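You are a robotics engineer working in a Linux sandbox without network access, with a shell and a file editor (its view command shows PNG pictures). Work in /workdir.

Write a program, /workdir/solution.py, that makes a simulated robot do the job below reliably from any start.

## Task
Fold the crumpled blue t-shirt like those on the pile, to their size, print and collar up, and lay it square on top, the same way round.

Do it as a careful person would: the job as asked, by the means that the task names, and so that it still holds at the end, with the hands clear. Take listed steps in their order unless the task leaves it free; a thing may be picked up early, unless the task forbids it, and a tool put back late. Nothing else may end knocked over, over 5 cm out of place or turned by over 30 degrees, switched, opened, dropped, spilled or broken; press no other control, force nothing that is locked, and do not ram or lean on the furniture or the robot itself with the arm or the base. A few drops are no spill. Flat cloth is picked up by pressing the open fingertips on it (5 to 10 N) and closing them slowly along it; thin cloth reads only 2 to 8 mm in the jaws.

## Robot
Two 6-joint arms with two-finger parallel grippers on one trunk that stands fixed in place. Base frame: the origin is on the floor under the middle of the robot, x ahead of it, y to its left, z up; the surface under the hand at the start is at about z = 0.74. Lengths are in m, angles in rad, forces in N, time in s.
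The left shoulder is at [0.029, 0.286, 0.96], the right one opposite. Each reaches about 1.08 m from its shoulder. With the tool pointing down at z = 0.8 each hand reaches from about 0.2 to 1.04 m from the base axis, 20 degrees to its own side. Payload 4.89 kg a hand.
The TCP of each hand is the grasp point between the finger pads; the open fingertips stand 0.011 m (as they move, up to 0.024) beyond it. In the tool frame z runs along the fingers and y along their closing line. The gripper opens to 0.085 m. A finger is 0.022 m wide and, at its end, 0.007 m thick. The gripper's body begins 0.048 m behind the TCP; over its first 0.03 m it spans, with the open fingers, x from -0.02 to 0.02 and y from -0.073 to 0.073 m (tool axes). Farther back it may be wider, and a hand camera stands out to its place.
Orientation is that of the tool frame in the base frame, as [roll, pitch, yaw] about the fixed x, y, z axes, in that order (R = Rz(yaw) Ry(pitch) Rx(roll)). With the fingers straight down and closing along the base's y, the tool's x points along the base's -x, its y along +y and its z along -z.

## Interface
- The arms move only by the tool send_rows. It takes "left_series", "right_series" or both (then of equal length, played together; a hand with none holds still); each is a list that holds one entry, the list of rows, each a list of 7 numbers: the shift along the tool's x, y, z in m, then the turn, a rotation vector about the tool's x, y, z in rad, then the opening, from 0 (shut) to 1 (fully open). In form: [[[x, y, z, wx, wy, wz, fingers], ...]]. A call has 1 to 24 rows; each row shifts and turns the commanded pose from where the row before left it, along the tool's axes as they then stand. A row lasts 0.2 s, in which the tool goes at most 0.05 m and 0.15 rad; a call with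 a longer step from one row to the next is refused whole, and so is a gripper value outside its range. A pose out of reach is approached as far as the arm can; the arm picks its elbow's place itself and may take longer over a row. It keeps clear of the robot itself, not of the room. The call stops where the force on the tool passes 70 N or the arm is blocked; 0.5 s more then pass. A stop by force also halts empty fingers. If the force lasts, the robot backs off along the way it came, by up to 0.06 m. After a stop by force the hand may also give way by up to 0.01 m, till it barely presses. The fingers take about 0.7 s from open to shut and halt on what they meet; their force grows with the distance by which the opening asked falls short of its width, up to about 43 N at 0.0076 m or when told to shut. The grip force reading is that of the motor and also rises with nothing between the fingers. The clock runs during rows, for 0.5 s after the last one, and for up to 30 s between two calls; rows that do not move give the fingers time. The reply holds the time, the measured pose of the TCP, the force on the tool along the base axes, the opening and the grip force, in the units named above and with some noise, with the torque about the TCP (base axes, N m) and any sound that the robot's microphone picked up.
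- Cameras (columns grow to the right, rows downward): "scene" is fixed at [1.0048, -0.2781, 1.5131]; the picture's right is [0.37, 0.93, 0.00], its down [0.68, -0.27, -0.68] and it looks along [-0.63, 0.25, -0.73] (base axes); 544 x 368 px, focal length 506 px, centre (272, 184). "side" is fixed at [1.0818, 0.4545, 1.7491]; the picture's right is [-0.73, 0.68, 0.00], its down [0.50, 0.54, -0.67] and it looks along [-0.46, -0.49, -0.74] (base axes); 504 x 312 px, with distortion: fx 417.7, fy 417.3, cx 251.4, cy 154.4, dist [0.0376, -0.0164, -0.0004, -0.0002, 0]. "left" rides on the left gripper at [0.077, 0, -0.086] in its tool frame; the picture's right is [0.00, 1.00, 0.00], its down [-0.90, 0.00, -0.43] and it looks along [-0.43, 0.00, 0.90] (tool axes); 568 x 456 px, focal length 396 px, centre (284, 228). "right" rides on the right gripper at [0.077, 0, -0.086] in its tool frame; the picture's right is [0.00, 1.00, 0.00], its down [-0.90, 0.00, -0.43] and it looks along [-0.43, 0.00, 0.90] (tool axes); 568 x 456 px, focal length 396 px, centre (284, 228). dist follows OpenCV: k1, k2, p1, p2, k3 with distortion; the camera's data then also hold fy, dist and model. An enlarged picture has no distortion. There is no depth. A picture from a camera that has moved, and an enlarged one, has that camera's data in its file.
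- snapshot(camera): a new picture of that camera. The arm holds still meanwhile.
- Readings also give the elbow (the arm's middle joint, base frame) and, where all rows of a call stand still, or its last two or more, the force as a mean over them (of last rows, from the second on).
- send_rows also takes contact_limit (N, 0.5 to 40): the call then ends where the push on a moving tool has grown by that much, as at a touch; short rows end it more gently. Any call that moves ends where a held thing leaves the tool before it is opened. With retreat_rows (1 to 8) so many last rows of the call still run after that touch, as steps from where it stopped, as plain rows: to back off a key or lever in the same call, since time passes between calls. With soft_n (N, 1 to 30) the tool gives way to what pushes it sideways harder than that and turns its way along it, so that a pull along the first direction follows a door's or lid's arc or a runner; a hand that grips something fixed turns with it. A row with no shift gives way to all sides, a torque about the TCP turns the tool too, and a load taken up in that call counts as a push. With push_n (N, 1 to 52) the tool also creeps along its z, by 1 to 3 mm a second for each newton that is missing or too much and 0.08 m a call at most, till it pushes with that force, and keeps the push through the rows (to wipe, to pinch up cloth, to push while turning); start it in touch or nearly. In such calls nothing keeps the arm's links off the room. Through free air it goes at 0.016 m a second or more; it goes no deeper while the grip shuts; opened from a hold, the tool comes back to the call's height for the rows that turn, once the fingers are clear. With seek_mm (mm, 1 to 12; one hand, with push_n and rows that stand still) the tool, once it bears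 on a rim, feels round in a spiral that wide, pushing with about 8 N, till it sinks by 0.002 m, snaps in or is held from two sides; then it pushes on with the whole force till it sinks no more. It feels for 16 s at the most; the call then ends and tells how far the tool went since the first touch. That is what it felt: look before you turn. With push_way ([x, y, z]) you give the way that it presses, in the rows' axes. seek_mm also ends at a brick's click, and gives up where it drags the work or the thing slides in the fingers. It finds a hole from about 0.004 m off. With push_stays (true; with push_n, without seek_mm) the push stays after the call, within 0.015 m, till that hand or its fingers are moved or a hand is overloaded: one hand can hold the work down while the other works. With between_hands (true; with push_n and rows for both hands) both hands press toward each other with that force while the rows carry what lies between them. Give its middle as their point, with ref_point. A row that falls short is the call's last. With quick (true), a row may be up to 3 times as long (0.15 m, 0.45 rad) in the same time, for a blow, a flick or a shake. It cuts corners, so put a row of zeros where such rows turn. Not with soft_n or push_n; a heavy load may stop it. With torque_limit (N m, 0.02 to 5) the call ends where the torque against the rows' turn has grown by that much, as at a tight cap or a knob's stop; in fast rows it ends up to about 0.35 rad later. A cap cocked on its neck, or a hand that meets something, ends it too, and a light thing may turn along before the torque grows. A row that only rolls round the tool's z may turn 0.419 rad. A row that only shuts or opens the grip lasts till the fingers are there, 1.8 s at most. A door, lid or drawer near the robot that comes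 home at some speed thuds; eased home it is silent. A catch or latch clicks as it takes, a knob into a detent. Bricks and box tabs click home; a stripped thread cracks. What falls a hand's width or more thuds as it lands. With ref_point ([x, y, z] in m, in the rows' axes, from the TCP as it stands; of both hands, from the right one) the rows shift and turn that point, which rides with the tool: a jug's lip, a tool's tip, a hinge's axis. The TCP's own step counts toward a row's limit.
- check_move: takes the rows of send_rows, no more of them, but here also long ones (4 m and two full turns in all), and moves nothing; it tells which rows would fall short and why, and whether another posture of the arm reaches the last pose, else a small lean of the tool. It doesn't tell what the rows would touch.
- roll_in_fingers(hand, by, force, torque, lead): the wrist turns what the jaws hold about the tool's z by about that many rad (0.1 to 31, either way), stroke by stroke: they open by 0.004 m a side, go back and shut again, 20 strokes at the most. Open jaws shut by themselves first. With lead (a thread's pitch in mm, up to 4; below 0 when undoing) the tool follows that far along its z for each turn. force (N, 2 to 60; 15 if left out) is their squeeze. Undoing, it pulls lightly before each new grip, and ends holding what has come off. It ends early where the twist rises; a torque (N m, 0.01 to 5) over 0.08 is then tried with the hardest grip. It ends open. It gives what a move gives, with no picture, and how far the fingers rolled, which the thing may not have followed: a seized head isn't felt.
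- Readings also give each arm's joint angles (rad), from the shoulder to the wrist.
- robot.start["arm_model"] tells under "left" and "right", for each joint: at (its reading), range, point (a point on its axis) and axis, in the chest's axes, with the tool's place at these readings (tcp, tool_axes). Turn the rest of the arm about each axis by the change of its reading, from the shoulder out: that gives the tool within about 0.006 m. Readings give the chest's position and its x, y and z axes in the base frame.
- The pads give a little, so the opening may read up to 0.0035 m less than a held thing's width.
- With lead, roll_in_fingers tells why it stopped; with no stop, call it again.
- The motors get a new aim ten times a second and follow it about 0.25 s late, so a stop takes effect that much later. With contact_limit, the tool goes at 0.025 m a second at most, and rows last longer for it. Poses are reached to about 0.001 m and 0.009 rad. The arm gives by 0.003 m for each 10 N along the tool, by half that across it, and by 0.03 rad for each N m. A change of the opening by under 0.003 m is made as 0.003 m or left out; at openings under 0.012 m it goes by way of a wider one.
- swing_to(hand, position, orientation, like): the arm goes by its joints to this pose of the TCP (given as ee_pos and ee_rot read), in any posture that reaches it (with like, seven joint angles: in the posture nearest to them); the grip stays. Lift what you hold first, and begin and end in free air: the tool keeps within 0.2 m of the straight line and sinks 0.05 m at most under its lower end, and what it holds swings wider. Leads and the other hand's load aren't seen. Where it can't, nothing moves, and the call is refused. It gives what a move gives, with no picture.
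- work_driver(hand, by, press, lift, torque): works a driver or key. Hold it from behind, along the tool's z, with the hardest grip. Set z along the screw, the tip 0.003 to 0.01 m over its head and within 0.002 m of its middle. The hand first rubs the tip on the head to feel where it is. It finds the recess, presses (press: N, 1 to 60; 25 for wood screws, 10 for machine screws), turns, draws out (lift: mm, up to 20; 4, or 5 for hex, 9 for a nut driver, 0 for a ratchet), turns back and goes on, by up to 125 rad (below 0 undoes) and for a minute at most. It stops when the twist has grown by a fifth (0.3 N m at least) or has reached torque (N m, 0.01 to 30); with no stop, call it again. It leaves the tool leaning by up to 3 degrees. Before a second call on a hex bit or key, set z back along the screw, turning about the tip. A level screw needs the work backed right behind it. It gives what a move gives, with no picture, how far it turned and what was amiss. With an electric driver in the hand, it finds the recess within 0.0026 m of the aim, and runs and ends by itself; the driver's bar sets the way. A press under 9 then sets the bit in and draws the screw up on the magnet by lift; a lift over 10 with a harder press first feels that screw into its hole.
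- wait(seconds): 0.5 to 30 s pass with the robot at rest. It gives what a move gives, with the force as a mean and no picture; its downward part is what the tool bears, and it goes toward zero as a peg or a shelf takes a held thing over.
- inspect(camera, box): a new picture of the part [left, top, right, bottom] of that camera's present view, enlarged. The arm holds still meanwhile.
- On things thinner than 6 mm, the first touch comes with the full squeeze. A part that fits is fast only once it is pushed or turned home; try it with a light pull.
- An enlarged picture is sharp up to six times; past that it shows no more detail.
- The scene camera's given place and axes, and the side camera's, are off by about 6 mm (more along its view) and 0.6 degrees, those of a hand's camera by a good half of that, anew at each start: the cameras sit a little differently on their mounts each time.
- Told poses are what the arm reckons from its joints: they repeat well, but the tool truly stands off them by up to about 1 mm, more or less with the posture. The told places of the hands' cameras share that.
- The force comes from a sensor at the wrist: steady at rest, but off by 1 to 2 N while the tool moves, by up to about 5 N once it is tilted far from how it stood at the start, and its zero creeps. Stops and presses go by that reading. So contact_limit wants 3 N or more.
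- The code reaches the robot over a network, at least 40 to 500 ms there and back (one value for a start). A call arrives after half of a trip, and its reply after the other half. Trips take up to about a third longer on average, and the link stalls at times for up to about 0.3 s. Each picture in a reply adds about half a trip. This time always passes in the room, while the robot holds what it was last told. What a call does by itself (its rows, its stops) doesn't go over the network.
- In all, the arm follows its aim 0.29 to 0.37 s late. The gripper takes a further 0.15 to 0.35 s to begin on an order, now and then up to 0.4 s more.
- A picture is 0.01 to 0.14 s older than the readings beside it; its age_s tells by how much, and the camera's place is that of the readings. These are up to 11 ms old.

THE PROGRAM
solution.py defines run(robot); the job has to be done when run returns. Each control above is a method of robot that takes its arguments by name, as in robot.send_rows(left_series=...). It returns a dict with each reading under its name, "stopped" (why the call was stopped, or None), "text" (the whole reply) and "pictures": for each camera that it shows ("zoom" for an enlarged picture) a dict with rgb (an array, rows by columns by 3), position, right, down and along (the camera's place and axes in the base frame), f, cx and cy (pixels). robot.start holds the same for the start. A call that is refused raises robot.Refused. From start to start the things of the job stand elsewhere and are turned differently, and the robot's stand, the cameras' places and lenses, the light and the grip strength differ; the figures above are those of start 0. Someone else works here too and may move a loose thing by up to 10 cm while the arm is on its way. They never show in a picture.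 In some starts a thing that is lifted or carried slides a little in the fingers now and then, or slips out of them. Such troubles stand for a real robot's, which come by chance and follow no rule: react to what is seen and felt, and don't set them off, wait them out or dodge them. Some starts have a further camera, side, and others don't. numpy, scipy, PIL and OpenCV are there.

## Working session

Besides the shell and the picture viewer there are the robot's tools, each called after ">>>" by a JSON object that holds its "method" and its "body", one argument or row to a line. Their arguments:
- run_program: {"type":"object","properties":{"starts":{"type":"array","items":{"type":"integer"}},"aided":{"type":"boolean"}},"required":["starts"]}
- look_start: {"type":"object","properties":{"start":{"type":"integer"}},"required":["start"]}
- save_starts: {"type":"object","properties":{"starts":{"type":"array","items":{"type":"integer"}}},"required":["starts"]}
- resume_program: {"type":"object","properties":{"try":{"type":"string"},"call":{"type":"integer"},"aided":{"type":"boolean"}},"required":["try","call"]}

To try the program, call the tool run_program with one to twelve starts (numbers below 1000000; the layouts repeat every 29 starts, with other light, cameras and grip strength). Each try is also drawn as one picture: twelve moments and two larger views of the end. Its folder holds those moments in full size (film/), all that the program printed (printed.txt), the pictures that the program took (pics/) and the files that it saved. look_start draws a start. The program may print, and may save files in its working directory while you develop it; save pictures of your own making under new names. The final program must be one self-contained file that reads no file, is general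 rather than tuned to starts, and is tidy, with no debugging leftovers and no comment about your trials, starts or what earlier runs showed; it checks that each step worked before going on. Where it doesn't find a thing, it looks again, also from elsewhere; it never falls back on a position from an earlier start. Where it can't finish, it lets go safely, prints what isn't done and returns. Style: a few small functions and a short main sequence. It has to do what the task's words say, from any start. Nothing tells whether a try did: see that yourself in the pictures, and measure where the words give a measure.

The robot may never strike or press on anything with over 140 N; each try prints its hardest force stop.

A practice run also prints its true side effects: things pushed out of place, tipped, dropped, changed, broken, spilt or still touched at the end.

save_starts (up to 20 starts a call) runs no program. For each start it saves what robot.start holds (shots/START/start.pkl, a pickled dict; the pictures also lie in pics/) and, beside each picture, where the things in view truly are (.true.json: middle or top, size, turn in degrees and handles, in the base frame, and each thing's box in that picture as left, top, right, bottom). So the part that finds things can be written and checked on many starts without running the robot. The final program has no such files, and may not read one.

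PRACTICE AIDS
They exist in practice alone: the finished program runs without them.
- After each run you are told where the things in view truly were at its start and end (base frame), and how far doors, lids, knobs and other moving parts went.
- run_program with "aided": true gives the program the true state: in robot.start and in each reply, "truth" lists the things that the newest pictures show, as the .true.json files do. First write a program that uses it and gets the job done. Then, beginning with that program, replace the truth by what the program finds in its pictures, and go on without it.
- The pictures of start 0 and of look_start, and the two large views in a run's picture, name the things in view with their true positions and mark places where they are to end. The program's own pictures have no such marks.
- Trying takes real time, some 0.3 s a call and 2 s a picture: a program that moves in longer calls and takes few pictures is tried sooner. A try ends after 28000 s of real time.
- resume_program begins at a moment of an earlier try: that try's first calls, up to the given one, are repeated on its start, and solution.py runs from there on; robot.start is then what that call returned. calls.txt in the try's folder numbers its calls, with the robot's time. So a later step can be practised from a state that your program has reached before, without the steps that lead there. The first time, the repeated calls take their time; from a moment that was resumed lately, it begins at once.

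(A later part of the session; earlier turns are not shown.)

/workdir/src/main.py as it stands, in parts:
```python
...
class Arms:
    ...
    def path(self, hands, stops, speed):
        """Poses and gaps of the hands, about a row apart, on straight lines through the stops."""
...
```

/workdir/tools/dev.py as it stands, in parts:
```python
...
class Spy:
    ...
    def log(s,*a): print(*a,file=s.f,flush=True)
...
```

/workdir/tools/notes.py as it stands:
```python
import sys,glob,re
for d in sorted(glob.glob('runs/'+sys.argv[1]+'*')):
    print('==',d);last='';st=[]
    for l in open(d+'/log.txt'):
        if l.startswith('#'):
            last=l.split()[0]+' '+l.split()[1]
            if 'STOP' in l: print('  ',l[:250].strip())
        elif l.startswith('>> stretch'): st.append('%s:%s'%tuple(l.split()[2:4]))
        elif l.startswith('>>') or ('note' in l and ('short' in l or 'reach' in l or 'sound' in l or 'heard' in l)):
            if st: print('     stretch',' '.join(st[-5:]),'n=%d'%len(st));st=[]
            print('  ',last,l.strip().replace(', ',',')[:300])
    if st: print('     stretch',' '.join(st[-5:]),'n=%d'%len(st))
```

```bash
cd /workdir; sed -n 720,1000p src/main.py; cat src/v.py; cat tools/ed.py; cat tools/brief.sh; cat tools/res.py
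```

```text
    return Frame(frame.at((hem + along.min()) / 2, 0), frame.u), hem - along.min(), width


def neck(outline, frame):
    """The middle between the collar's two tips."""
    along, across = frame.local(outline)
    tips = [outline[np.argmin(along + (abs(across - side * 0.055) > 0.04))] for side in (1, -1)]
    note('neck', frame.local(np.mean(tips, 0))[1], norm(tips[0] - tips[1]), (tips[0] - tips[1]) @ frame.u)  #dev
    return np.mean(tips, 0)


def flat_frame(outline, site):
    """The middle of the flat shirt, with u from its neck to its hem."""
    along = site.local(outline)[0]
    body, length, _ = body_frame(outline, box(outline[along > along.max() - 0.24], site.u)[0], -0.1, 0.08)
    hem = Frame(body.at(length / 2, 0), body.at(length / 2, 0) - neck(outline, body))
    return Frame(hem.at(-0.23, 0), hem.u)


def edge_line(outline, frame, side, start, end):
    """The straight line through that side of the outline between two places along the frame."""
    along, across = frame.local(outline)
    edge = (along > start) & (along < end) & (side * across > 0)
    require(edge.sum() > 20, "the shirt has no straight side")
    slope, offset = np.polyfit(along[edge], across[edge], 1)
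    return Frame(frame.at(0, offset), frame.u + slope * frame.v)


def lies_flat(outline, site):
    """Whether the outline is a flat shirt's: it lacks none of the body, and has nothing beyond."""
    if np.ptp(site.local(outline)[0]) < 0.43:
        return False
    frame = flat_frame(outline, site)
    cloth, shirt = filled(outline), filled(frame.at(*SHIRT.T))
    body = morph(shirt, cv2.MORPH_ERODE, 0.012) & (abs(frame.local(GRID)[1]) < 0.155)
    lacking, beyond = body & ~cloth, cloth & ~morph(shirt, cv2.MORPH_DILATE, 0.03)
    note('misfit', lacking.sum() * CELL ** 2 * 1e4, beyond.sum() * CELL ** 2 * 1e4)  #dev
    show('flat', site.origin, [outline, frame.at(*SHIRT.T)])  #dev
    return max(lacking.sum(), beyond.sum()) * CELL ** 2 < 0.0006


def spread(arms, desk, xy, swaps):
    """Lays the shirt flat and face down, with its collar toward the robot."""
    hand = pick_tip(arms, desk, xy)
    make_room(arms, desk, hand)
    place = aside = plan_aside(desk)
    note('aside', aside.origin - desk.site.origin, aside.yaw)  #dev
    lay_by_ends(arms, replace(desk, site=aside), hand, swaps)
    for rounds_left in range(5, -1, -1):
        outline, face_up = find_shirt(arms, replace(desk, site=place))
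        hem = far_hem(outline, place)
        if hem and place is desk.site and lies_flat(outline, place):
            return require(not face_up, "the shirt lies face up")
        require(rounds_left, "the shirt does not lie flat")
        picks = hem or triangle_picks(outline, place)
        show('hem' if hem else 'triangle', place.origin, [outline], [p.xy for p in picks.values()])  #dev
        with suppress(Missed):
            place = lay_by_picks(arms, desk, aside, picks)


# ---------------------------------------------------------------- folding

@retried
def fold_sleeve(arms, desk, hand, crease):
    outline, _ = find_shirt(arms, desk)
    pick = sleeve_end(outline, crease, hand)
    along, across = crease.local(pick.xy)
    end = crease.at(along, SIDE[hand] * 0.008 - across)
    show('side', desk.site.origin, [outline, crease.at(np.array([-0.3, 0.3]), np.zeros(2))], [pick.xy, end])  #dev
    pinch(arms, desk, {hand: pick})
    fold_over(arms, {hand: end}, 0.022, -SIDE[hand] * crease.v)


@retried
def fold_hem(arms, desk, hand, crease, flat):
    """The hem's corner, which the sleeve may have drawn up or over, goes to the mirror of its flat place."""
    outline, _ = find_shirt(arms, desk)
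    pick = hem_corner(outline, crease, hand)
    along, across = crease.local(hem_corner(flat, crease, hand).xy)
    end = crease.at(along - 0.003, SIDE[hand] * 0.003 - across)
    beyond = SIDE[hand] * crease.local(pick.xy)[1] + BITE
    note('hem out', beyond)  #dev
    show('side', desk.site.origin, [outline, crease.at(np.array([-0.3, 0.3]), np.zeros(2))], [pick.xy, end])  #dev
    if beyond > 0.008:
        if beyond > 0.05 or not catch(arms, desk, hand, pick):
            pinch(arms, desk, {hand: pick})
        fold_over(arms, {hand: end}, 0.014, -SIDE[hand] * crease.v, (0.012 if beyond > 0.05 else 0.024) * crease.u)


def fold_sides(arms, desk):
    calibrate(arms, desk)
    outline, _ = find_shirt(arms, desk)
    frame = flat_frame(outline, desk.site)
    note('flat at', frame.at(0.23, 0.172), frame.at(0.23, -0.172))  #dev
    for hand in ("right", "left"):
        crease = Frame(frame.at(0, SIDE[hand] * (desk.pile.width / 2 - 0.004)), frame.u)
        fold_sleeve(arms, desk, hand, crease)
        fold_hem(arms, desk, hand, crease, outline)


@retried
def fold_in_half(arms, desk):
    """Lays the collar on the hem; gives the place of the packet."""
    outline, _ = find_shirt(arms, desk)
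    strip, length, width = body_frame(outline, box(outline, desk.site.u)[0], -0.18, 0.08)
    collar = Frame(neck(outline, strip), strip.u)
    note('strip', length, width, np.ptp(strip.local(outline)[1]), area(outline) / length, np.degrees(strip.yaw))  #dev
    picks = {h: rim(outline, collar.at(0.06, SIDE[h] * 0.074), -strip.u, 0.032) for h in HANDS}
    along = np.mean([strip.local(pick.xy)[0] for pick in picks.values()])
    ends = {h: strip.at(0.002 - along, SIDE[h] * 0.075) for h in HANDS}
    show('strip', strip.origin, [corners_of(strip, length, desk.pile.width)], [p.xy for p in picks.values()] + list(ends.values()))  #dev
    require(length > 0.46 and abs(strip.local(collar.origin)[1]) < 0.014 and width > desk.pile.width - 0.022
            and np.ptp(strip.local(outline)[1]) < desk.pile.width + 0.02, "the sides are not folded straight")
    pinch(arms, desk, picks, 0.048, 0.1)
    fold_over(arms, ends, 0.026, strip.u)
    return strip.at(length / 4, 0)


# ---------------------------------------------------------------- stacking

def find_packet(arms, desk, xy):
    """The outline and the measures of the folded shirt, seen by the camera that measures the pile."""
    view = see(picture_of(arms, nearer(arms, desk.pile.frame.origin), xy, 1.12), TABLE + 0.012)
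    patches = outlines(view.cloth & desk.top & ~covered(desk.pile, 0.012))
    require(patches, "the folded shirt is not in view")
    frame, length, width = body_frame(patches[0], box(patches[0], desk.site.u)[0], -0.085, 0.07)
    along = frame.local(patches[0])[0]
    packet = Packet(Frame(frame.at((along.min() + along.max()) / 2, 0), frame.u), np.ptp(along), width, None, None)
    note('packet', packet.length, width, np.ptp(frame.local(patches[0])[1]), area(patches[0]) / packet.length / width)  #dev
    show('packet', frame.origin, [corners_of(*packet[:3])], half=0.2)  #dev
    require(neat(view, patches[0], desk.pile._replace(frame=packet.frame)), "the shirt is not folded neatly")
    return patches[0], packet


def neat(view, outline, pile):
    """Whether that outline is square and like the pile's, with the logo round, in the middle and toward the fold."""
    logos = outlines(view.logo & filled(outline))
    if not logos:
        return False
    along, across = pile.frame.local(outline)
    edges = np.array([-along.min(), along.max(), -across.min(), across.max()]) - np.repeat([pile.length, pile.width], 2) / 2
    roundness = area(logos[0]) / np.pi / cv2.minEnclosingCircle(logos[0].astype(np.float32))[1] ** 2
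    logo = pile.frame.local(GRID[filled(logos[0])].mean(0))
    fill = area(outline) / np.prod(box(outline, pile.frame.u)[1:])
    note('neat', edges, fill, roundness, area(logos[0]) * 1e4, logo)  #dev
    return np.all(abs(edges) < [0.018, 0.024, 0.018, 0.018]) and fill > 0.84 and roundness > 0.8 and abs(logo[1]) < 0.016 < -logo[0]


def plan_stand(arms, desk, packet):
    """The nearest place for the pile at which both hands reach its far end, and pass each other's arm at its near end."""
    spots, cost = pile_spots(desk.pile, desk.top & ~covered(packet, 0.05), 0.01)
    axes = Frame((0, 0), desk.pile.frame.u)
    for hand in HANDS:
        far, near = (spots + axes.at(end, SIDE[hand] * 0.08) for end in (0.14, -0.1))
        cost += 10 * np.maximum(arms.reach(hand, far) - REACH, 0)
        cost += 10 * np.maximum(0.342 - (near - arms.shoulder[OTHER[hand]][:2]) @ (1, 0.8 * SIDE[hand]), 0)
    return spots[np.argmin(cost)]


@retried
def carry(arms, desk, xy):
    """Lifts the packet by the ends of its fold, and brushes it down on the pile."""
    outline, (packet, length, width, *_) = find_packet(arms, desk, xy)
    pile, top, span = desk.pile.frame, desk.pile.top, width - 0.044
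    fold = np.mean([packet.local(rim(outline, packet.at(0, side * span / 2), -packet.u, 0.032).xy)[0] for side in (1, -1)])
    pinch(arms, desk, {h: Pick(packet.at(fold, SIDE[h] * span / 2), -packet.u) for h in HANDS}, 0.052, 0.22)
    arms.move(abreast(packet, -0.07, span, TABLE + 0.12, True),
              abreast(packet, 0.0, span, top + length + 0.02, True),
              abreast(pile, 0.14, span, top + length + 0.02, True), speed=0.16, rest=2)
    cams(arms)  #dev
    arms.move(*(abreast(pile, along, span, top + height, True) for along, height in
                ((0.12, length - 0.03), (0.04, length - 0.08), (-0.06, 0.07), (fold + 0.001, 0.028))), speed=0.12)
    arms.grip(HANDS, 0.034)


def find_stack(arms, pile):
    """What shows of the pile with the shirt on it, and its outline."""
    picture = picture_of(arms, nearer(arms, pile.frame.origin), pile.frame.origin, 1.2, pile.frame.yaw)
    view = see(picture, pile.top + 0.02)
    patches = outlines(view.cloth & covered(pile, 0.2))
    require(patches, "the pile is not in view")
    show('final', pile.frame.origin, [corners_of(*pile[:3])], half=0.2)  #dev
    cams(arms)  #dev
    return view, patches[0]


def slide_back(arms, desk, xy):
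    """Pushes the pile back to that spot, till it is seen to be there."""
    with suppress(Setback):
        for _ in range(4):
            if xy is None or norm(desk.pile.frame.origin - xy) < 0.022:
                return
            slide(arms, desk, xy)
            frame, *sizes = box(find_stack(arms, desk.pile)[1], desk.pile.frame.u)
            if max(sizes) < 0.3:
                desk.pile = desk.pile._replace(frame=frame)
            note('back', desk.pile.frame.local(xy), np.degrees(desk.pile.frame.yaw))  #dev
    print("the pile is not quite back in its place")


def stack(arms, desk, xy):
    """Lays the packet on the pile. A pile beyond one hand's reach is slid nearer for that."""
    desk.pile = measure_pile(arms, desk.pile)
    berth, stand = desk.pile.frame.origin, plan_stand(arms, desk, find_packet(arms, desk, xy)[1])
    note('stand', desk.pile.frame.local(stand))  #dev
    try:
        if norm(stand - berth) > 0.015:
            slide(arms, desk, stand)
            desk.pile = measure_pile(arms, desk.pile)
            note('slid', desk.pile.frame.local(stand))  #dev
        carry(arms, desk, xy)
        require(neat(*find_stack(arms, desk.pile), desk.pile), "the shirt does not lie square on the pile")
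    except Setback:
        let_go(arms, desk.site)
        slide_back(arms, desk, berth)
        raise


def take_off(arms, desk):
    """Takes the shirt off the pile again."""
    hand = nearer(arms, desk.pile.frame.origin)
    aim = Aim(desk.pile.frame.origin, desk.pile.top + 0.12, desk.pile.frame.yaw, 0.06)
    arms.travel({hand: aim}, {hand: aim._replace(z=desk.pile.top + 0.02)})
    arms.send({hand: [[0] * 6 + [gap / OPEN] for gap in [0.06] * 8 + [0.04, 0.02, 0, 0]]}, push_n=6)
    require(arms.holds(hand), "the shirt was not found")
    let_go(arms, desk.site)


def let_go(arms, site):
    """Trails whatever the hands hold out on the site, by the hand with the most in it."""
    shut = sorted((h for h in HANDS if not arms.gap[h]), key=lambda h: -arms.state[h + "_finger_gap"])
    with suppress(Setback):
        for hand in shut[1:]:
            arms.grip([hand], 0.04)
        for hand in filter(arms.holds, shut[:1]):
            held = arms.place(hand)
            arms.move({hand: Aim(held.xy + (site.origin - held.xy) * 0.15, max(held.z, TABLE + 0.4), held.yaw)})
            arms.travel({hand: Aim(site.at(0, -SIDE[hand] * 0.1), TABLE + 0.55)},
                        {hand: Aim(site.at(0, SIDE[hand] * 0.15), TABLE + 0.06)})
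    if shut:
        with suppress(Setback):
            arms.grip(shut, 0.04)


def clear_hands(arms):
    """Takes the hands up and to their sides, singly, in case one is in the other's way."""
    for hand in 2 * sorted(HANDS, key=lambda h: -SIDE[h] * arms.place(h).xy[1]):
        with suppress(Setback):
            here = arms.place(hand)
            arms.move({hand: here._replace(z=max(here.z, TABLE + 0.15))}, {hand: arms.parked(hand)})


def run(robot):
    robot = Spy(robot)  #dev
    arms, desk = Arms(robot), None
    for attempt in range(ATTEMPTS):
        try:
            desk, xy = survey(arms, desk)
            if xy is None:
                take_off(arms, desk)
            spread(arms, desk, xy, swaps=min(attempt, 1))
            fold_sides(arms, desk)
            stack(arms, desk, fold_in_half(arms, desk))
            break
        except (Setback, ValueError) as trouble:    # the latter: an outline too odd to be measured
            print(trouble)
            note('SETBACK', repr(trouble))  #dev
            let_go(arms, desk and desk.site)
            clear_hands(arms)
    else:
        print("not done: the shirt does not lie neatly folded on the pile")
    if desk:
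        slide_back(arms, desk, desk.home)
VAR.update(snap=0); VARS=[dict(tilt=0.08),dict(tilt=0.14)]
ATTEMPTS=3
import re
P='/workdir/src/main.py'
S={'s':open(P).read()}
def rep(a,b,n=1):
    assert S['s'].count(a)>=1,a
    assert n==0 or S['s'].count(a)==n,(a,S['s'].count(a))
    S['s']=S['s'].replace(a,b)
def fn(name,new):
    """replace a top-level function (with its decorator)"""
    m=re.search(r'^(@\w+\n)?def '+name+r'\(.*?(?=^\S(?!.*#dev)|\Z)',S['s'],re.S|re.M) if False else None
    L=S['s'].split('\n');i=next(k for k,l in enumerate(L) if l.startswith('def '+name+'('))
    j=i+1
    while j<len(L) and (not L[j] or L[j][0]==' '): j+=1
    while not L[j-1]: j-=1
    if L[i-1].startswith('@'): i-=1
    if not new.strip(): j+=2
    L[i:j]=new.strip('\n').split('\n') if new.strip() else [];S['s']='\n'.join(L)
def save(): open(P,'w').write(S['s']);compile(S['s'],P,'exec')
python tools/notes.py $1 | grep -v 'gaps\|stretch\|hem?\|cuffs\|neck\|body\|aim\|flat at\|>> pile' | sed 's/t=None >> //; s/t=[0-9.]* >> //' | cut -c1-200 | awk '/^==/{printf "\n%s",$0;next}{gsub(/^ +/,"");printf " | %s",$0}END{print ""}'
def resumed(robot,layout,site,aim=(0,0)):
    """dev: Arms and Desk for a resumed try"""
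    s0=_pickle.load(open('/workdir/shots/0/start.pkl','rb'))
    robot.start.setdefault('arm_model',s0['arm_model']); robot.start.setdefault('pictures',{})
    if not robot.start['pictures']: robot.start['pictures']={'scene':0}
    robot=Spy(robot); arms=Arms(robot); arms.aim_error['left']+=aim
    for h in HANDS:
        g=robot.start[h+'_finger_gap']; arms.gap[h]=0 if g<0.012 else min(g,OPEN)
    t=_pickle.load(open('/workdir/tools/tables.pkl','rb'))[layout]
    pile=Packet(Frame(t['pile'],np.array([np.cos(t['yaw']),np.sin(t['yaw'])])),0.239,0.206,0.778,None)
    return arms,Desk(filled(t['box']),pile,Frame(site,np.array([1.,0])))
```

```bash
cd /workdir; ls runs | tail -30; ls runs/038_start90; cat tools/cat.py; sh tools/brief.sh 038 | cut -c1-2500
```

```text
036_start71
036_start72
036_start73
036_start74
036_start76
036_start77
037_start78
037_start79
037_start80
037_start81
037_start82
037_start83
037_start84
037_start85
037_start86
037_start87
037_start88
037_start89
038_start101
038_start102
038_start109
038_start117
038_start124
038_start130
038_start138
038_start146
038_start90
038_start92
038_start93
038_start95
calls.txt
d01_pile.png
d02_heap.png
d03_tail.png
d04_hem.png
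d05_flat.png
d06_side.png
d07_side.png
d08_side.png
d09_side.png
d10_strip.png
d11_pile.png
d12_packet.png
d13_packet.png
d14_final.png
film
film.png
log.txt
pics
printed.txt
solution.py
import sys,numpy as np,cv2
out=sys.argv[1];cols=int(sys.argv[2]);W=int(sys.argv[3]);fs=sys.argv[4:]
ims=[]
import os
for f in [f for f in fs if os.path.exists(f)]:
    im=cv2.imread(f)
    H=int(W*0.8)
    s=min(W/im.shape[1],H/im.shape[0]);im=cv2.resize(im,None,fx=s,fy=s,interpolation=cv2.INTER_AREA if s<1 else cv2.INTER_CUBIC)
    c=np.zeros((H,W,3),np.uint8);c[:im.shape[0],:im.shape[1]]=im[:H,:W]
    cv2.putText(c,'/'.join(f.replace('pics/','').split('/')[-2:])[:-4],(3,14),0,0.45,(0,0,255),1);ims.append(c)
while len(ims)%cols: ims.append(np.zeros_like(ims[0]))
cv2.imwrite(out,np.vstack([np.hstack(ims[i:i+cols]) for i in range(0,len(ims),cols)]))

== runs/038_start101 | >> layout 37261 {'snap': 0,'tilt': 0.14} | #7 site [0.68,0.1] 0.958 berth [-0.04,-0.16] [0.673,-0.282] | #17 aside [0.0,0.04] 0.0 | #62 misfit 0.0 0.0 | #77 hem out 0.041 | #79 catch 6.0 | #91 hem out 0.025 | #93 catch 4.8 | #98 strip 0.481 0.221 0.234 0.205 2.144 | #98 SETBACK Setback('the sides are not folded straight') | #109 site [0.68,0.1] 0.958 berth [0.0,0.0] [0.655,-0.294] | #113 aside [0.0,0.03] 0.0 | #209 SETBACK Setback('the shirt does not lie flat') | #220 site [0.68,0.1] 0.958 berth [0.0,0.0] [0.654,-0.293] | #224 aside [0.0,0.04] 0.0 | #268 misfit 20.6 0.0 | #282 misfit 14.52 0.0 | #295 misfit 2.88 0.0 | #295 SETBACK Setback('the shirt lies face up') | #305 back [0.0,0.0] 12.833
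== runs/038_start102 | >> layout 36286 {'snap': 0,'tilt': 0.08} | #7 site [0.65,0.2] 0.985 berth [0.0,0.0] [0.543,-0.239] | #11 aside [0.02,0.04] 0.0 | #56 misfit 0.0 0.0 | #71 hem out 0.064 | #85 hem out 0.075 | #92 strip 0.493 0.197 0.207 0.189 -2.198 | #95 MISS | #97 strip 0.482 0.199 0.206 0.189 -1.964 | #108 packet 0.24 0.206 0.226 0.913 | #108 neat [0.0,0.0,0.004,0.016] 0.839 0.803 51.14 [-0.035,-0.001] | #108 SETBACK Setback('the shirt is not folded neatly') | #119 site [0.65,0.2] 0.985 berth [0.0,0.0] [0.543,-0.24] | #123 aside [0.01,0.04] 0.0 | #128 SETBACK Setback('the shirt does not hang loose') | #143 site [0.65,0.2] 0.985 berth [0.0,0.0] [0.542,-0.239] | #147 aside [0.01,0.04] 0.0 | #152 SETBACK Setback('the shirt does not hang loose')
== runs/038_start109 | >> layout 34649 {'snap': 0,'tilt': 0.14} | #7 site [0.65,-0.2] 0.985 berth [0.04,0.36] [0.844,0.176] | #18 aside [0.01,-0.02] 0.78 | #51 misfit 0.0 0.0 | #66 hem out 0.067 | #80 hem out 0.071 | #87 strip 0.477 0.185 0.198 0.181 4.254 | #87 SETBACK Setback('the sides are not folded straight') | #98 site [0.65,-0.2] 0.985 berth [0.0,0.0] [0.848,0.174] | #102 aside [0.01,-0.02] 0.78 | #174 misfit 0.04 0.0 | #174 SETBACK Setback('the shirt lies face up') | #185 site [0.65,-0.2] 0.985 berth [0.0,0.0] [0.847,0.174] | #189 aside [0.02,-0.03] 0.78 | #197 MISS | #239 misfit 4.6 0.0 | #239 SETBACK Setback('the shirt lies face up') | #250 back [0.0,-0.0] -34.277
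== runs/038_start117 | >> layout 33606 {'snap': 0,'tilt': 0.08} | #7 site [0.78,0.0] 1.007 berth [0.0,-0.2] [0.753,-0.442] | #15 aside [0.0,0.04] 0.0 | #62 misfit 0.0 0.0 | #77 hem out 0.066 | #91 hem out 0.035 | #93 catch 3.6 | #98 strip 0.481 0.215 0.23 0.205 -3.082 | #98 SETBACK Setback('the sides are not folded straight') | #109 site [0.78,0.0] 1.007 berth [0.0,0.0] [0.753,-0.448] | #113 aside [0.0,0.03] 0.0 | #169 misfit 0.0 0.0 | #184 hem out 0.066 | #198 hem out 0.066 | #205 strip 0.479 0.186 0.196 0.181 -2.402 | #216 packet 0.234 0.186 0.197 0.933 | #216 neat [-0.0,-0.0,-0.005,-0.003] 0.884 0.832 56.14 [-0.035,0.008] | #216 stand [-0.13,0.08] | #224 slid [0.019,-0.008] | #226 packet 0.234 0.187 0.197 0.937 | #226 neat [0.002,0.002,-0.005,-0.003] 0.89 0.838 56.52 [-0.035,0.008] | #234 neat [0.005,0.003,0.007,-0.003] 0.892 0.886 55.0 [-0.034,0.002] | #240 back [-0.004,-0.005] -19.722
== runs/038_start124 | >> layout 35908 {'snap': 0,'tilt': 0.08} | #7 site [0.79,0.0] 1.016 berth [0.08,-0.04] [0.784,-0.404] | #17 aside [0.01,0.04] 0.0 | #62 misfit 0.0 0.0 | #77 hem out 0.057 | #91 hem out 0.064 | #98 strip 0.474 0.199 0.209 0.188 -3.947 | #109 packet 0.234 0.193 0.208 0.941 | #109 neat [-0.001,-0.001,-0.0,0.0] 0.877 0.807 52.98 [-0.021,0.002] | #109 stand [-0.17,0.05] | #117 slid [0.015,-0.01] | #119 packet 0.234 0.193 0.208 0.943 | #119 neat [-0.0,-0.0,0.0,0.001] 0.874 0.811 53.2 [-0.022,0.003] | #127 neat [0.005,0.007,0.006,0.001] 0.899 0.856 56.44 [-0.015,0.001] | #133 back [-0.001,0.005] -37.117 | #133 SETBACK Setback('the shirt does not lie square on the pile') | #159 aside [0.03,0.04] 0.0 | #203 t=475.8 note left hand out of reach,approached as far as the arm can: row 17 (row 17: joint 3 at its end (1 is at the shoulder); short by 0.03 m and 0.087 rad) | #203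 SETBACK Short('the left hand fell short') | #215 site [0.79,0.01] 1.019 berth [0.0,0.0] [0.776,-0.401] | #219 aside [0.02,0.04] 0.0 | #280 SETBACK Setback('the shirt is still bunched up') | #290 back [0.025,-0.01] -32.829 | #296 back [0.006,0.005] -35.362
== runs/038_start130 | >> layout 37261 {'snap': 0,'tilt': 0.14} | #7 site [0.69,0.1] 0.966 berth [-0.04,-0.16] [0.678,-0.279] | #17 aside [0.0,0.04] 0.0 | #61 misfit 0.0 0.0 | #76 hem out 0.062 | #90 hem out 0.07 | #97 strip 0.486 0.191 0.204 0.186 -3.179 | #108 packet 0.245 0.194 0.203 0.926 | #108 neat [0.007,0.007,-0.0,-0.002] 0.898 0.811 52.32 [-0.042,-0.0] | #108 stand [0.0,0.0] | #110 packet 0.245 0.195 0.203 0.925 | #110 neat [0.007,0.007,-0.0,-0.002] 0.901 0.81 52.28 [-0.042,-0.0] | #118 neat [0.005,0.005,0.006,-0.003] 0.892 0.887 53.76 [-0.038,-0.006] | #124 back [-0.005,-0.006] 11.31
== runs/038_start138 | >> layout 35537 {'snap': 0,'tilt': 0.14} | #7 site [0.65,-0.2] 0.985 berth [0.08,0.36] [0.869,0.162] | #18 aside [0.02,-0.02] 0.78 | #51 misfit 0.0 0.0 | #66 hem out 0.049 | #68 catch 4.1 | #80 hem out 0.087 | #87 strip 0.485 0.201 0.219 0.191 -5.294 | #98 packet 0.252 0.202 0.217 0.889 | #98 neat [0.007,0.007,0.005,0.005] 0.858 0.667 43.06 [-0.05,-0.011] | #98 SETBACK Setback('the shirt is not folded neatly') | #109 site [0.65,-0.2] 0.985 berth [0.0,0.0] [0.868,0.156] | #113 aside [0.02,-0.02] 0.78 | #118 SETBACK Setback('the shirt does not hang loose') | #132 site [0.65,-0.2] 0.985 berth [0.0,0.0] [0.869,0.155] | #137 MISS | #142 MISS | #146 aside [0.02,-0.02] 0.78 | #151 SETBACK Setback('the shirt does not hang loose') | #165 back [0.0,-0.0] -30.354
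== runs/038_start146 | >> layout 34321 {'snap': 0,'tilt': 0.14} | #7 site [0.79,0.0] 1.016 berth [0.04,-0.16] [0.804,-0.406] | #17 aside [0.0,0.03] 0.0 | #77 misfit 0.0 0.0 | #92 hem out 0.07 | #106 hem out 0.032 | #108 catch 4.7 | #113 strip 0.479 0.215 0.227 0.206 -2.217 | #124 packet 0.242 0.22 0.232 0.908 | #124 neat [0.004,0.004,0.013,0.013] 0.864 0.875 54.22 [-0.042,0.002] | #124 stand [-0.16,0.04] | #132 slid [0.022,-0.007] | #134 packet 0.241 0.221 0.232 0.913 | #134 neat [0.004,0.004,0.012,0.014] 0.871 0.877 54.18 [-0.04,0.003] | #142 neat [0.004,0.014,0.018,0.018] 0.872 0.913 53.08 [-0.037,0.003] | #148 back [0.004,0.014] -25.463 | #148 SETBACK Setback('the shirt does not lie square on the pile') | #173 aside [0.01,0.02] 0.0 | #271 SETBACK Setback('the shirt does not lie flat') | #282 site [0.79,0.0] 1.016 berth [0.0,0.0] [0.783,-0.408] | #286 aside [0.01,0.03] 0.0 | #351 t=770.8 note left hand out of reach,approached as far as the arm can: row 1 (row 1: joint 3 at its end (1 is at the shoulder); short by 0.005 m and 0.017 rad) | #351 SETBACK Short('the left hand fell short') | #362 back [0.0,0.0] -25.462
== runs/038_start90 | >> layout 35507 {'snap': 0,'tilt': 0.14} | #7 site [0.66,0.21] 0.999 berth [0.0,0.0] [0.671,-0.183] | #11 aside [0.0,0.04] 0.0 | #42 misfit 0.0 0.0 | #57 hem out 0.05 | #59 catch 3.3 | #71 hem out 0.069 | #78 strip 0.49 0.201 0.21 0.191 -1.432 | #89 packet 0.241 0.204 0.21 0.933 | #89 neat [0.002,0.002,0.002,0.0] 0.909 0.856 51.56 [-0.047,-0.003] | #89 stand [0.0,0.0] | #91 packet 0.241 0.204 0.21 0.933 | #91 neat [0.002,0.002,0.002,0.0] 0.908 0.855 51.68 [-0.048,-0.002] | #98 neat [0.004,0.02,0.003,0.0] 0.854 0.875 50.54 [-0.041,-0.003]
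== runs/038_start92 | >> layout 34642 {'snap': 0,'tilt': 0.08} | #7 site [0.74,0.11] 1.015 berth [0.0,0.0] [0.731,-0.301] | #11 aside [0.02,0.03] 0.0 | #56 misfit 0.0 0.0 | #71 hem out 0.063 | #85 hem out 0.063 | #92 strip 0.492 0.201 0.208 0.194 -0.065 | #104 packet 0.225 0.2 0.208 0.952 | #104 neat [-0.006,-0.006,0.001,0.001] 0.917 0.854 53.86 [-0.027,0.007] | #104 stand [-0.07,-0.0] | #110 slid [0.008,-0.002] | #112 packet 0.226 0.2 0.208 0.951 | #112 neat [-0.003,-0.003,-0.001,-0.0] 0.917 0.85 53.62 [-0.027,0.007] | #120 neat [0.004,0.008,0.016,-0.001] 0.866 0.895 55.36 [-0.022,0.001] | #124 back [-0.01,0.002] -34.563
== runs/038_start93 | >> layout 32853 {'snap': 0,'tilt': 0.14} | #7 site [0.78,0.01] 1.01 berth [0.0,0.0] [0.828,-0.382] | #11 aside [0.0,0.06] 0.0 | #43 misfit 0.0 0.0 | #58 hem out 0.066 | #72 hem out 0.046 | #74 catch 4.8 | #79 strip 0.483 0.203 0.21 0.188 -4.823 | #90 packet 0.24 0.195 0.21 0.913 | #90 neat [0.002,0.002,0.002,0.001] 0.851 0.884 54.7 [-0.045,-0.001] | #90 stand [-0.19,0.0] | #96 slid [0.015,-0.001] | #98 packet 0.24 0.195 0.211 0.913 | #98 neat [0.005,0.005,0.003,0.002] 0.848 0.886 54.68 [-0.046,-0.001] | #106 neat [-0.001,0.013,0.011,0.006] 0.904 0.933 54.14 [-0.045,-0.004] | #110 back [-0.005,-0.006] -25.602
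== runs/038_start95 | >> layout 33382 {'snap': 0,'tilt': 0.08} | #7 site [0.78,0.11] 1.051 berth [0.0,0.0] [0.727,-0.337] | #11 aside [0.0,0.05] 0.0 | #55 misfit 0.0 0.0 | #70 hem out 0.058 | #84 hem out 0.018 | #86 catch 6.8 | #91 strip 0.486 0.196 0.201 0.186 -0.572 | #102 packet 0.235 0.196 0.206 0.951 | #102 neat [-0.002,-0.002,-0.002,-0.001] 0.907 0.853 56.74 [-0.03,0.006] | #102 stand [-0.08,0.01] | #110 slid [0.018,-0.01] | #112 packet 0.237 0.196 0.206 0.943 | #112 neat [-0.001,-0.001,-0.002,-0.001] 0.898 0.858 56.54 [-0.029,0.006] | #120 neat [-0.002,0.019,0.003,0.002] 0.879 0.875 56.8 [-0.028,0.004] | #126 back [-0.001,0.006] -31.088
```

```bash
cd /workdir; fs=""; for s in 90 92 93 95 117 130; do fs="$fs $(ls runs/038_start$s/d*_final.png | head -1)"; done; python tools/cat.py view/a.png 3 520 $fs; tail -25 runs/038_start92/log.txt | cut -c1-400
```

```text
>> pile [0.664, -0.259] -33.108 0.231 0.209 0.771 [-0.039, 0.006]
>> slid [0.008, -0.002]
#111 t=252.5 real=3/1236 send_rows [9]   L [0.4493, 0.6618, 1.0733] F[0.0, 0.3, 0.3] gap 0.0276 0.1 | R [0.714, 0.0798, 1.1441] F[-0.6, 0.1, 0.1] gap 0.0852 0.0
#112 t=None real=1/1237 snapshot  {'camera': 'right'}  
      note taken
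>> body 0.2 0.218 -3.011 2.089
>> packet 0.226 0.2 0.208 0.951
>> neat [-0.003, -0.003, -0.001, -0.0] 0.917 0.85 53.62 [-0.027, 0.007]
#113 t=257.6 real=10/1247 send_rows [19]   L [0.7585, 0.195, 0.7778] F[0.0, 0.4, 1.2] gap 0.0509 0.1 | R [0.7588, 0.0421, 0.7767] F[-0.1, 0.0, 0.2] gap 0.054 0.1
#114 t=261.3 real=54/1301 send_rows [9] {'push_n': 7}  L [0.7881, 0.1945, 0.7707] F[-0.1, -0.8, 4.2] gap 0.0084 23.0 | R [0.7889, 0.0422, 0.7688] F[1.1, 1.5, 7.3] gap 0.0084 22.1
>> gaps [8.4, 8.4]
#115 t=267.2 real=87/1387 send_rows [24]   L [0.8213, -0.201, 1.0406] F[0.0, -0.7, 2.4] gap 0.0079 22.1 | R [0.7568, -0.3423, 1.0379] F[0.4, 1.5, -0.9] gap 0.0079 20.8
#116 t=268.8 real=20/1407 send_rows [4]   L [0.8128, -0.2607, 1.0394] F[-0.6, -1.4, 3.0] gap 0.0079 22.2 | R [0.7396, -0.4007, 1.0387] F[0.6, 1.8, -0.5] gap 0.0079 20.7
#117 t=272.8 real=65/1473 send_rows [15]   L [0.6422, -0.1523, 0.824] F[-0.1, -0.1, 0.1] gap 0.0077 21.7 | R [0.5561, -0.2827, 0.8225] F[0.7, 0.8, 0.6] gap 0.0079 20.3
#118 t=274.4 real=30/1502 send_rows [1]   L [0.6421, -0.1527, 0.8228] F[-0.6, 0.6, 0.0] gap 0.0336 0.1 | R [0.556, -0.2828, 0.8226] F[-0.4, 0.2, 0.3] gap 0.0341 0.1
#119 t=278.8 real=24/1526 send_rows [18]   L [0.4523, 0.3883, 1.0772] F[-0.2, 0.6, -0.3] gap 0.0336 0.1 | R [0.5592, -0.1936, 1.2232] F[0.0, 0.1, -0.9] gap 0.0852 0.1
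#120 t=None real=2/1528 snapshot  {'camera': 'right'}  
      note taken
>> neat [0.004, 0.008, 0.016, -0.001] 0.866 0.895 55.36 [-0.022, 0.001]
#121 t=282.3 real=4/1532 send_rows [11]   L [0.4499, 0.4104, 1.0743] F[0.3, 0.5, -0.1] gap 0.0336 0.0 | R [0.5249, -0.1679, 0.7604] F[0.1, -0.4, 0.1] gap 0.0852 0.1
#122 t=286.5 real=35/1567 send_rows [17]   R [0.6073, -0.2223, 0.9241] F[-0.2, 0.1, -0.9] gap 0.0852 0.1
#123 t=288.9 real=3/1570 send_rows [7]   L [0.4503, 0.3502, 1.0743] F[-0.2, 0.5, 0.1] gap 0.0336 0.0 | R [0.6246, -0.2351, 1.2234] F[0.0, 0.3, -0.7] gap 0.0852 0.0
#124 t=None real=1/1571 snapshot  {'camera': 'right'}  
      note taken
>> back [-0.01, 0.002] -34.563
```

View /workdir/view/a.png

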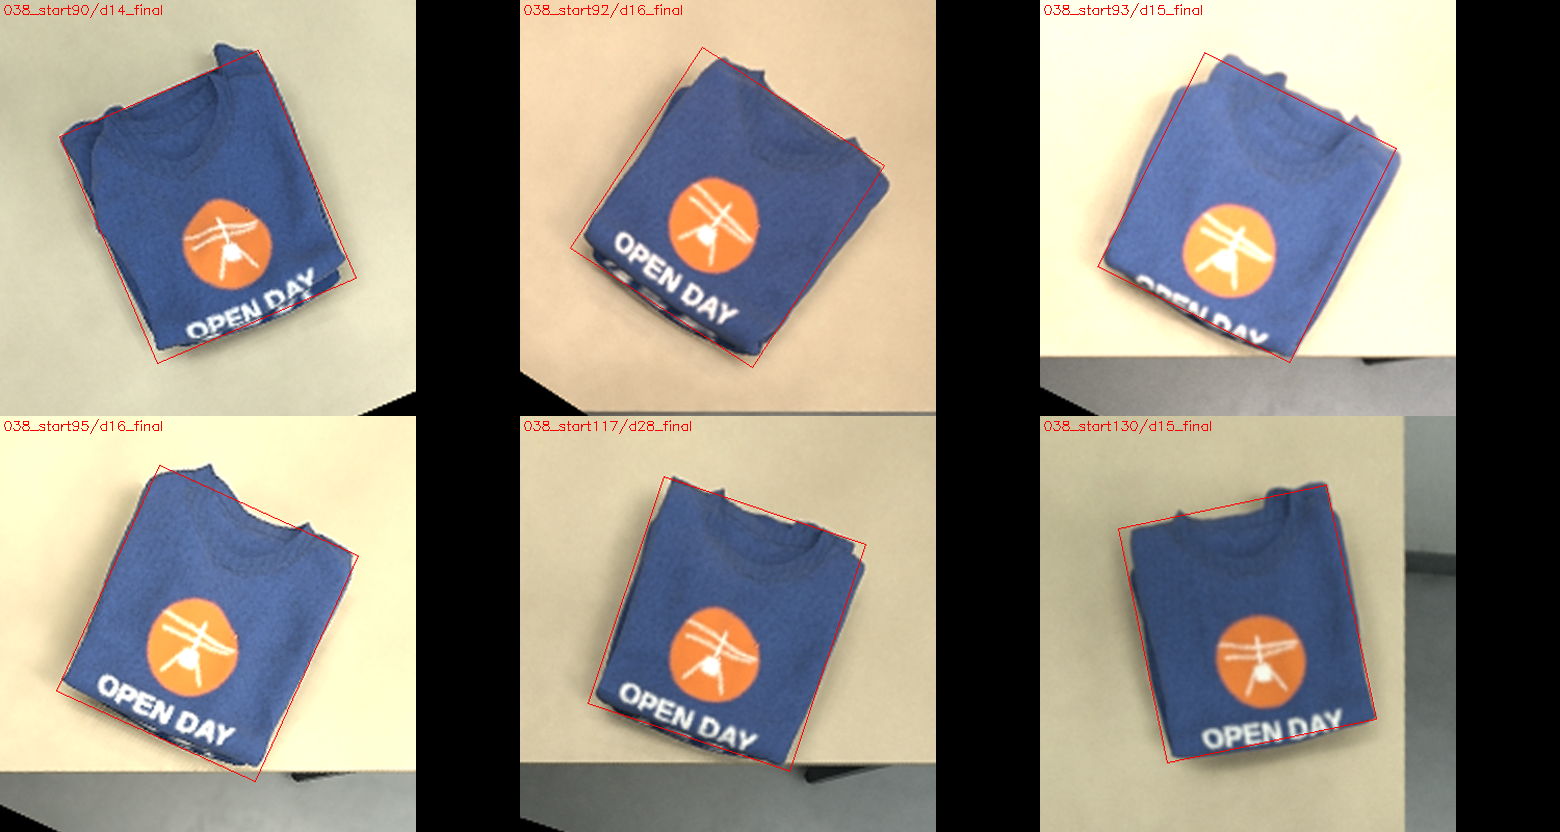

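```bash
cd /workdir; cat tools/t10.py; cat tools/notes.py; cat src/dev.py 2>/dev/null | head -120; ls src tools
```

```text
import sys,glob,re;sys.path.insert(0,'tools')
exec(open('src/main.py').read());exec(open('tools/dev.py').read())
note=lambda *a:None; show=lambda *a,**k:None
def from_png(f):
    im=cv2.imread(f)[::-1,::-1]; red=((im[...,2]>250)&(im[...,1]<5)&(im[...,0]<5)).astype(np.uint8)
    c=max(cv2.findContours(red,cv2.RETR_EXTERNAL,cv2.CHAIN_APPROX_NONE)[0],key=cv2.contourArea)[:,0,::-1]
    return outlines(filled((c-360)*0.001+(0.7,0)))[0]
site=Frame((0.7,0),np.array([1.,0]))
if __name__=='__main__':
  for d in sorted(glob.glob('runs/0[23]*')):
    if d<'runs/020': continue
    out=[]
    for f in sorted(glob.glob(d+'/d*')):
        if 'triangle' not in f: continue
        o=from_png(f)
        try: k='far' if far_hem(o,site) else '%.3f'%apart(triangle_picks(o,site))
        except Setback as e: k=str(e)
        out.append(f"{f.split('/')[-1][:3]}:{k}")
    print(d[5:],*out)
import sys,glob,re
for d in sorted(glob.glob('runs/'+sys.argv[1]+'*')):
    print('==',d);last='';st=[]
    for l in open(d+'/log.txt'):
        if l.startswith('#'):
            last=l.split()[0]+' '+l.split()[1]
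            if 'STOP' in l: print('  ',l[:250].strip())
        elif l.startswith('>> stretch'): st.append('%s:%s'%tuple(l.split()[2:4]))
        elif l.startswith('>>') or ('note' in l and ('short' in l or 'reach' in l or 'sound' in l or 'heard' in l)):
            if st: print('     stretch',' '.join(st[-5:]),'n=%d'%len(st));st=[]
            print('  ',last,l.strip().replace(', ',',')[:300])
    if st: print('     stretch',' '.join(st[-5:]),'n=%d'%len(st))
src:
main.py
main_018.py
main_021.py
main_030.py
main_032.py
main_035.py
main_036.py
main_037.py
r1.py
r2.py
v.py
x_check.py

tools:
brief.sh
build.py
cat.py
crop.py
dev.py
ed.py
grid.py
kin.py
lg.py
lib0.py
lib1.py
mont.py
notes.py
ortho.py
plan.py
reach.py
res.py
t1.py
t10.py
t11.py
t12.py
t13.py
t14.py
t15.py
t16.py
t17.py
t18.py
t2.py
t3.py
t4.py
t5.py
t6.py
t7.py
t8.py
t9.py
tables.pkl
tables.py
top22.npy
```

```bash
cd /workdir; cat > tools/t19.py <<'E'
import glob,re,sys,os
for d in sorted(glob.glob('runs/03[3-9]_*')+glob.glob('runs/04*_*')):
    if not os.path.exists(d+'/log.txt'): continue
    L=[l for l in open(d+'/log.txt').read().split('\n') if '>>' in l]
    tri=sorted(glob.glob(d+'/d*_triangle.png'));k=0
    for i,l in enumerate(L):
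        if 'slant' in l:
            out=[];sp=None
            for m in L[i+1:]:
                m=m.split('>> ')[1]
                if m.startswith('stretch'): sp=m.split()[1]; continue
                if sp: out.append('span '+sp); sp=None
                if m.startswith('hem?'): out.append(m)
                if m.startswith(('slant','misfit','SETBACK','MISS')): out.append(m[:30]); break
            print(tri[k][5:] if k<len(tri) else d,l.split('>> ')[1],'=>',' | '.join(out)[:150]);k+=1
E
python tools/t19.py
```

```text
036_start68/d04_triangle.png slant 0.318 -0.035 0.075 => span 0.565 | hem? 0.002 1.0 3.115 0.355 | span 0.312 | hem? 0.0 1.0 0.092 0.351 | misfit 0.0 0.0
036_start69/d04_triangle.png slant 0.326 -0.001 0.009 => span 0.333 | hem? 0.004 1.0 0.712 0.334 | misfit 7.48 0.0
036_start70/d04_triangle.png slant 0.322 -0.004 0.073 => span 0.549 | hem? 0.006 1.0 -0.674 0.35 | span 0.325 | hem? 0.0 1.0 1.725 0.351 | misfit 0.0 0.0
036_start71/d25_triangle.png slant 0.318 -0.001 0.006 => span 0.33 | hem? 0.004 1.0 -1.397 0.341 | misfit 0.0 0.0
036_start74/d04_triangle.png slant 0.337 0.043 0.14 => span 0.585 | hem? 0.006 1.0 5.473 0.351 | span 0.32 | hem? 0.005 1.0 1.768 0.354 | misfit 0.04 0.0
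036_start74/d16_triangle.png slant 0.324 0.016 0.024 => span 0.487 | hem? 0.004 0.817 12.576 0.433 | slant 0.334 0.013 0.031
036_start74/d17_triangle.png slant 0.334 0.013 0.031 => span 0.52 | slant 0.313 0.003 0.018
036_start74/d18_triangle.png slant 0.313 0.003 0.018 => span 0.488 | hem? 0.005 0.994 36.006 0.469 | span 0.516 | span 0.482 | SETBACK the shirt does not lie
036_start74/d19_triangle.png slant 0.34 -0.028 0.05 => span 0.496 | span 0.525 | slant 0.331 -0.027 0.014
036_start74/d20_triangle.png slant 0.331 -0.027 0.014 => span 0.542 | SETBACK the shirt does not lie
037_start78/d04_triangle.png slant 0.317 0.03 0.128 cuffs 0.482 => span 0.552 | hem? 0.004 1.0 0.0 0.348 | span 0.307 | hem? 0.002 1.0 1.081 0.344 | misfit 0.0 0.0
037_start79/d04_triangle.png slant 0.261 -0.056 0.011 cuffs 0.487 => span 0.533 | hem? 0.008 1.0 2.679 0.354 | span 0.314 | hem? 0.0 1.0 -0.682 0.35 | misfit 0.0 0.0
037_start82/d04_triangle.png slant 0.348 0.02 0.14 cuffs 0.476 => span 0.522 | hem? 0.002 1.0 2.07 0.349 | span 0.307 | hem? 0.0 1.0 -0.365 0.346 | misfit 0.0 0.0
037_start87/d04_triangle.png slant 0.291 0.031 0.078 cuffs 0.481 => span 0.551 | hem? 0.003 1.0 4.451 0.354 | span 0.323 | hem? 0.0 1.0 -1.372 0.349 | misfit 0.0 0.0
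037_start88/d04_triangle.png slant 0.293 0.023 0.08 cuffs 0.48 => span 0.55 | hem? 0.005 1.0 3.511 0.35 | span 0.305 | hem? 0.0 1.0 -1.423 0.344 | misfit 0.0 0.0
037_start88/d21_triangle.png slant 0.37 0.008 0.053 cuffs 0.401 => span 0.384 | hem? 0.026 1.0 -6.608 0.364 | slant 0.39 -0.038 0.087 cuffs 
037_start88/d22_triangle.png slant 0.39 -0.038 0.087 cuffs 0.478 => span 0.524 | slant 0.293 -0.046 0.001 cuffs
037_start88/d23_triangle.png slant 0.293 -0.046 0.001 cuffs 0.435 => span 0.308 | hem? 0.006 0.856 -0.721 0.367 | slant 0.376 0.005 0.02 cuffs 0
037_start88/d24_triangle.png slant 0.376 0.005 0.02 cuffs 0.456 => SETBACK the left hand fell sho
037_start89/d04_triangle.png slant 0.345 0.011 0.136 cuffs 0.488 => span 0.558 | hem? 0.007 1.0 3.447 0.351 | span 0.31 | hem? 0.003 1.0 -0.694 0.353 | misfit 0.0 0.0
038_start101/d04_triangle.png slant 0.332 0.027 0.139 cuffs 0.484 => span 0.554 | hem? 0.01 1.0 0.0 0.354 | span 0.321 | hem? 0.005 1.0 1.048 0.35 | misfit 0.0 0.0
038_start101/d16_triangle.png slant 0.366 -0.043 0.004 cuffs 0.414 => span 0.371 | slant 0.384 0.029 0.148 cuffs 
038_start101/d17_triangle.png slant 0.384 0.029 0.148 cuffs 0.494 => span 0.564 | slant 0.392 -0.051 0.016 cuffs
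038_start101/d18_triangle.png slant 0.392 -0.051 0.016 cuffs 0.44 => span 0.388 | slant 0.352 0.04 0.106 cuffs 0
038_start101/d19_triangle.png slant 0.352 0.04 0.106 cuffs 0.457 => span 0.318 | hem? 0.008 0.929 -1.123 0.389 | slant 0.388 0.016 0.053 cuffs 
038_start101/d20_triangle.png slant 0.388 0.016 0.053 cuffs 0.503 => span 0.549 | SETBACK Setback('the shirt doe
038_start101/d25_triangle.png slant 0.323 -0.005 0.002 cuffs 0.441 => span 0.348 | hem? 0.0 1.0 -0.345 0.342 | misfit 20.6 0.0
038_start102/d04_triangle.png slant 0.345 0.021 0.133 cuffs 0.495 => span 0.565 | hem? 0.005 1.0 1.029 0.353 | span 0.324 | hem? 0.002 1.0 -0.707 0.352 | misfit 0.0 0.0
038_start109/d15_triangle.png slant 0.373 -0.046 0.03 cuffs 0.464 => span 0.383 | slant 0.392 0.037 0.168 cuffs 
038_start109/d16_triangle.png slant 0.392 0.037 0.168 cuffs 0.479 => span 0.525 | slant 0.319 0.004 0.008 cuffs 
038_start109/d17_triangle.png slant 0.319 0.004 0.008 cuffs 0.513 => span 0.317 | hem? 0.003 1.0 -1.088 0.344 | misfit 0.04 0.0
038_start109/d24_triangle.png slant 0.331 -0.007 -0.003 cuffs 0.391 => span 0.343 | hem? 0.004 1.0 -0.69 0.348 | misfit 4.6 0.0
038_start117/d04_triangle.png slant 0.306 -0.053 0.012 cuffs 0.48 => span 0.55 | hem? 0.0 1.0 2.776 0.349 | span 0.32 | hem? 0.002 1.0 -1.372 0.345 | misfit 0.0 0.0
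038_start117/d16_triangle.png slant 0.339 -0.067 -0.002 cuffs 0.48 => span 0.526 | hem? 0.001 1.0 2.995 0.355 | span 0.328 | hem? 0.0 1.0 -1.389 0.35 | misfit 0.0 0.0
038_start124/d04_triangle.png slant 0.291 0.03 0.079 cuffs 0.477 => span 0.547 | hem? 0.001 1.0 1.023 0.348 | span 0.324 | hem? 0.002 1.0 1.042 0.344 | misfit 0.0 0.0
038_start124/d21_triangle.png slant 0.35 -0.0 0.03 cuffs 0.388 => span 0.355 | hem? 0.008 0.913 0.955 0.422 | slant 0.328 0.022 0.039 cuffs 
038_start124/d22_triangle.png slant 0.328 0.022 0.039 cuffs 0.459 => SETBACK Short('the left hand f
038_start124/d27_triangle.png slant 0.349 -0.056 0.007 cuffs 0.446 => span 0.373 | slant 0.365 0.041 0.142 cuffs 
038_start124/d28_triangle.png slant 0.365 0.041 0.142 cuffs 0.459 => span 0.37 | hem? 0.008 1.0 2.215 0.445 | SETBACK Setback('the shirt is 
038_start130/d04_triangle.png slant 0.335 0.018 0.133 cuffs 0.486 => span 0.532 | hem? 0.001 1.0 2.415 0.35 | span 0.319 | hem? 0.004 1.0 0.352 0.35 | misfit 0.0 0.0
038_start146/d04_triangle.png slant 0.348 0.001 0.018 cuffs 0.523 => span 0.569 | hem? 0.037 0.99 18.02 0.471 | slant 0.352 -0.065 0.004 cuffs
038_start146/d05_triangle.png slant 0.352 -0.065 0.004 cuffs 0.483 => span 0.529 | hem? 0.0 1.0 2.415 0.347 | span 0.332 | hem? 0.0 1.0 0.0 0.35 | misfit 0.0 0.0
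038_start146/d22_triangle.png slant 0.309 -0.014 0.003 cuffs 0.515 => span 0.585 | slant 0.323 0.005 0.019 cuffs 
038_start146/d23_triangle.png slant 0.323 0.005 0.019 cuffs 0.477 => span 0.523 | slant 0.332 0.007 0.1 cuffs 0.
038_start146/d24_triangle.png slant 0.332 0.007 0.1 cuffs 0.49 => span 0.536 | slant 0.292 -0.031 0.017 cuffs
038_start146/d25_triangle.png slant 0.292 -0.031 0.017 cuffs 0.487 => span 0.557 | slant 0.284 -0.021 0.053 cuffs
038_start146/d26_triangle.png slant 0.284 -0.021 0.053 cuffs 0.473 => span 0.519 | SETBACK Setback('the shirt doe
038_start146/d31_triangle.png slant 0.376 -0.06 0.009 cuffs 0.464 => span 0.374 | slant 0.365 0.051 0.14 cuffs 0
038_start146/d32_triangle.png slant 0.365 0.051 0.14 cuffs 0.481 => slant 0.35 0.041 0.116 cuffs 0
038_start146/d33_triangle.png slant 0.35 0.041 0.116 cuffs 0.452 => span 0.341 | hem? 0.003 1.0 2.71 0.393 | slant 0.411 -0.013 0.031 cuffs
038_start146/d34_triangle.png slant 0.411 -0.013 0.031 cuffs 0.438 => SETBACK Short('the left hand f
038_start92/d04_triangle.png slant 0.301 0.037 0.094 cuffs 0.487 => span 0.557 | hem? 0.003 1.0 2.386 0.355 | span 0.323 | hem? 0.002 1.0 0.694 0.353 | misfit 0.0 0.0
038_start95/d04_triangle.png slant 0.319 0.015 0.115 cuffs 0.486 => span 0.532 | hem? 0.006 1.0 4.764 0.353 | span 0.319 | hem? 0.004 1.0 -1.054 0.349 | misfit 0.0 0.0
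```

```bash
cd /workdir; python tools/cat.py view/a.png 5 380 runs/038_start101/d04_triangle.png runs/038_start101/d1[6789]_triangle.png runs/038_start109/d1[567]_triangle.png runs/038_start124/d2[178]_triangle.png runs/038_start146/d2[2345]_triangle.png runs/038_start146/d3[123]_triangle.png runs/037_start88/d2[12]_triangle.png
```

```text
(no output)
```

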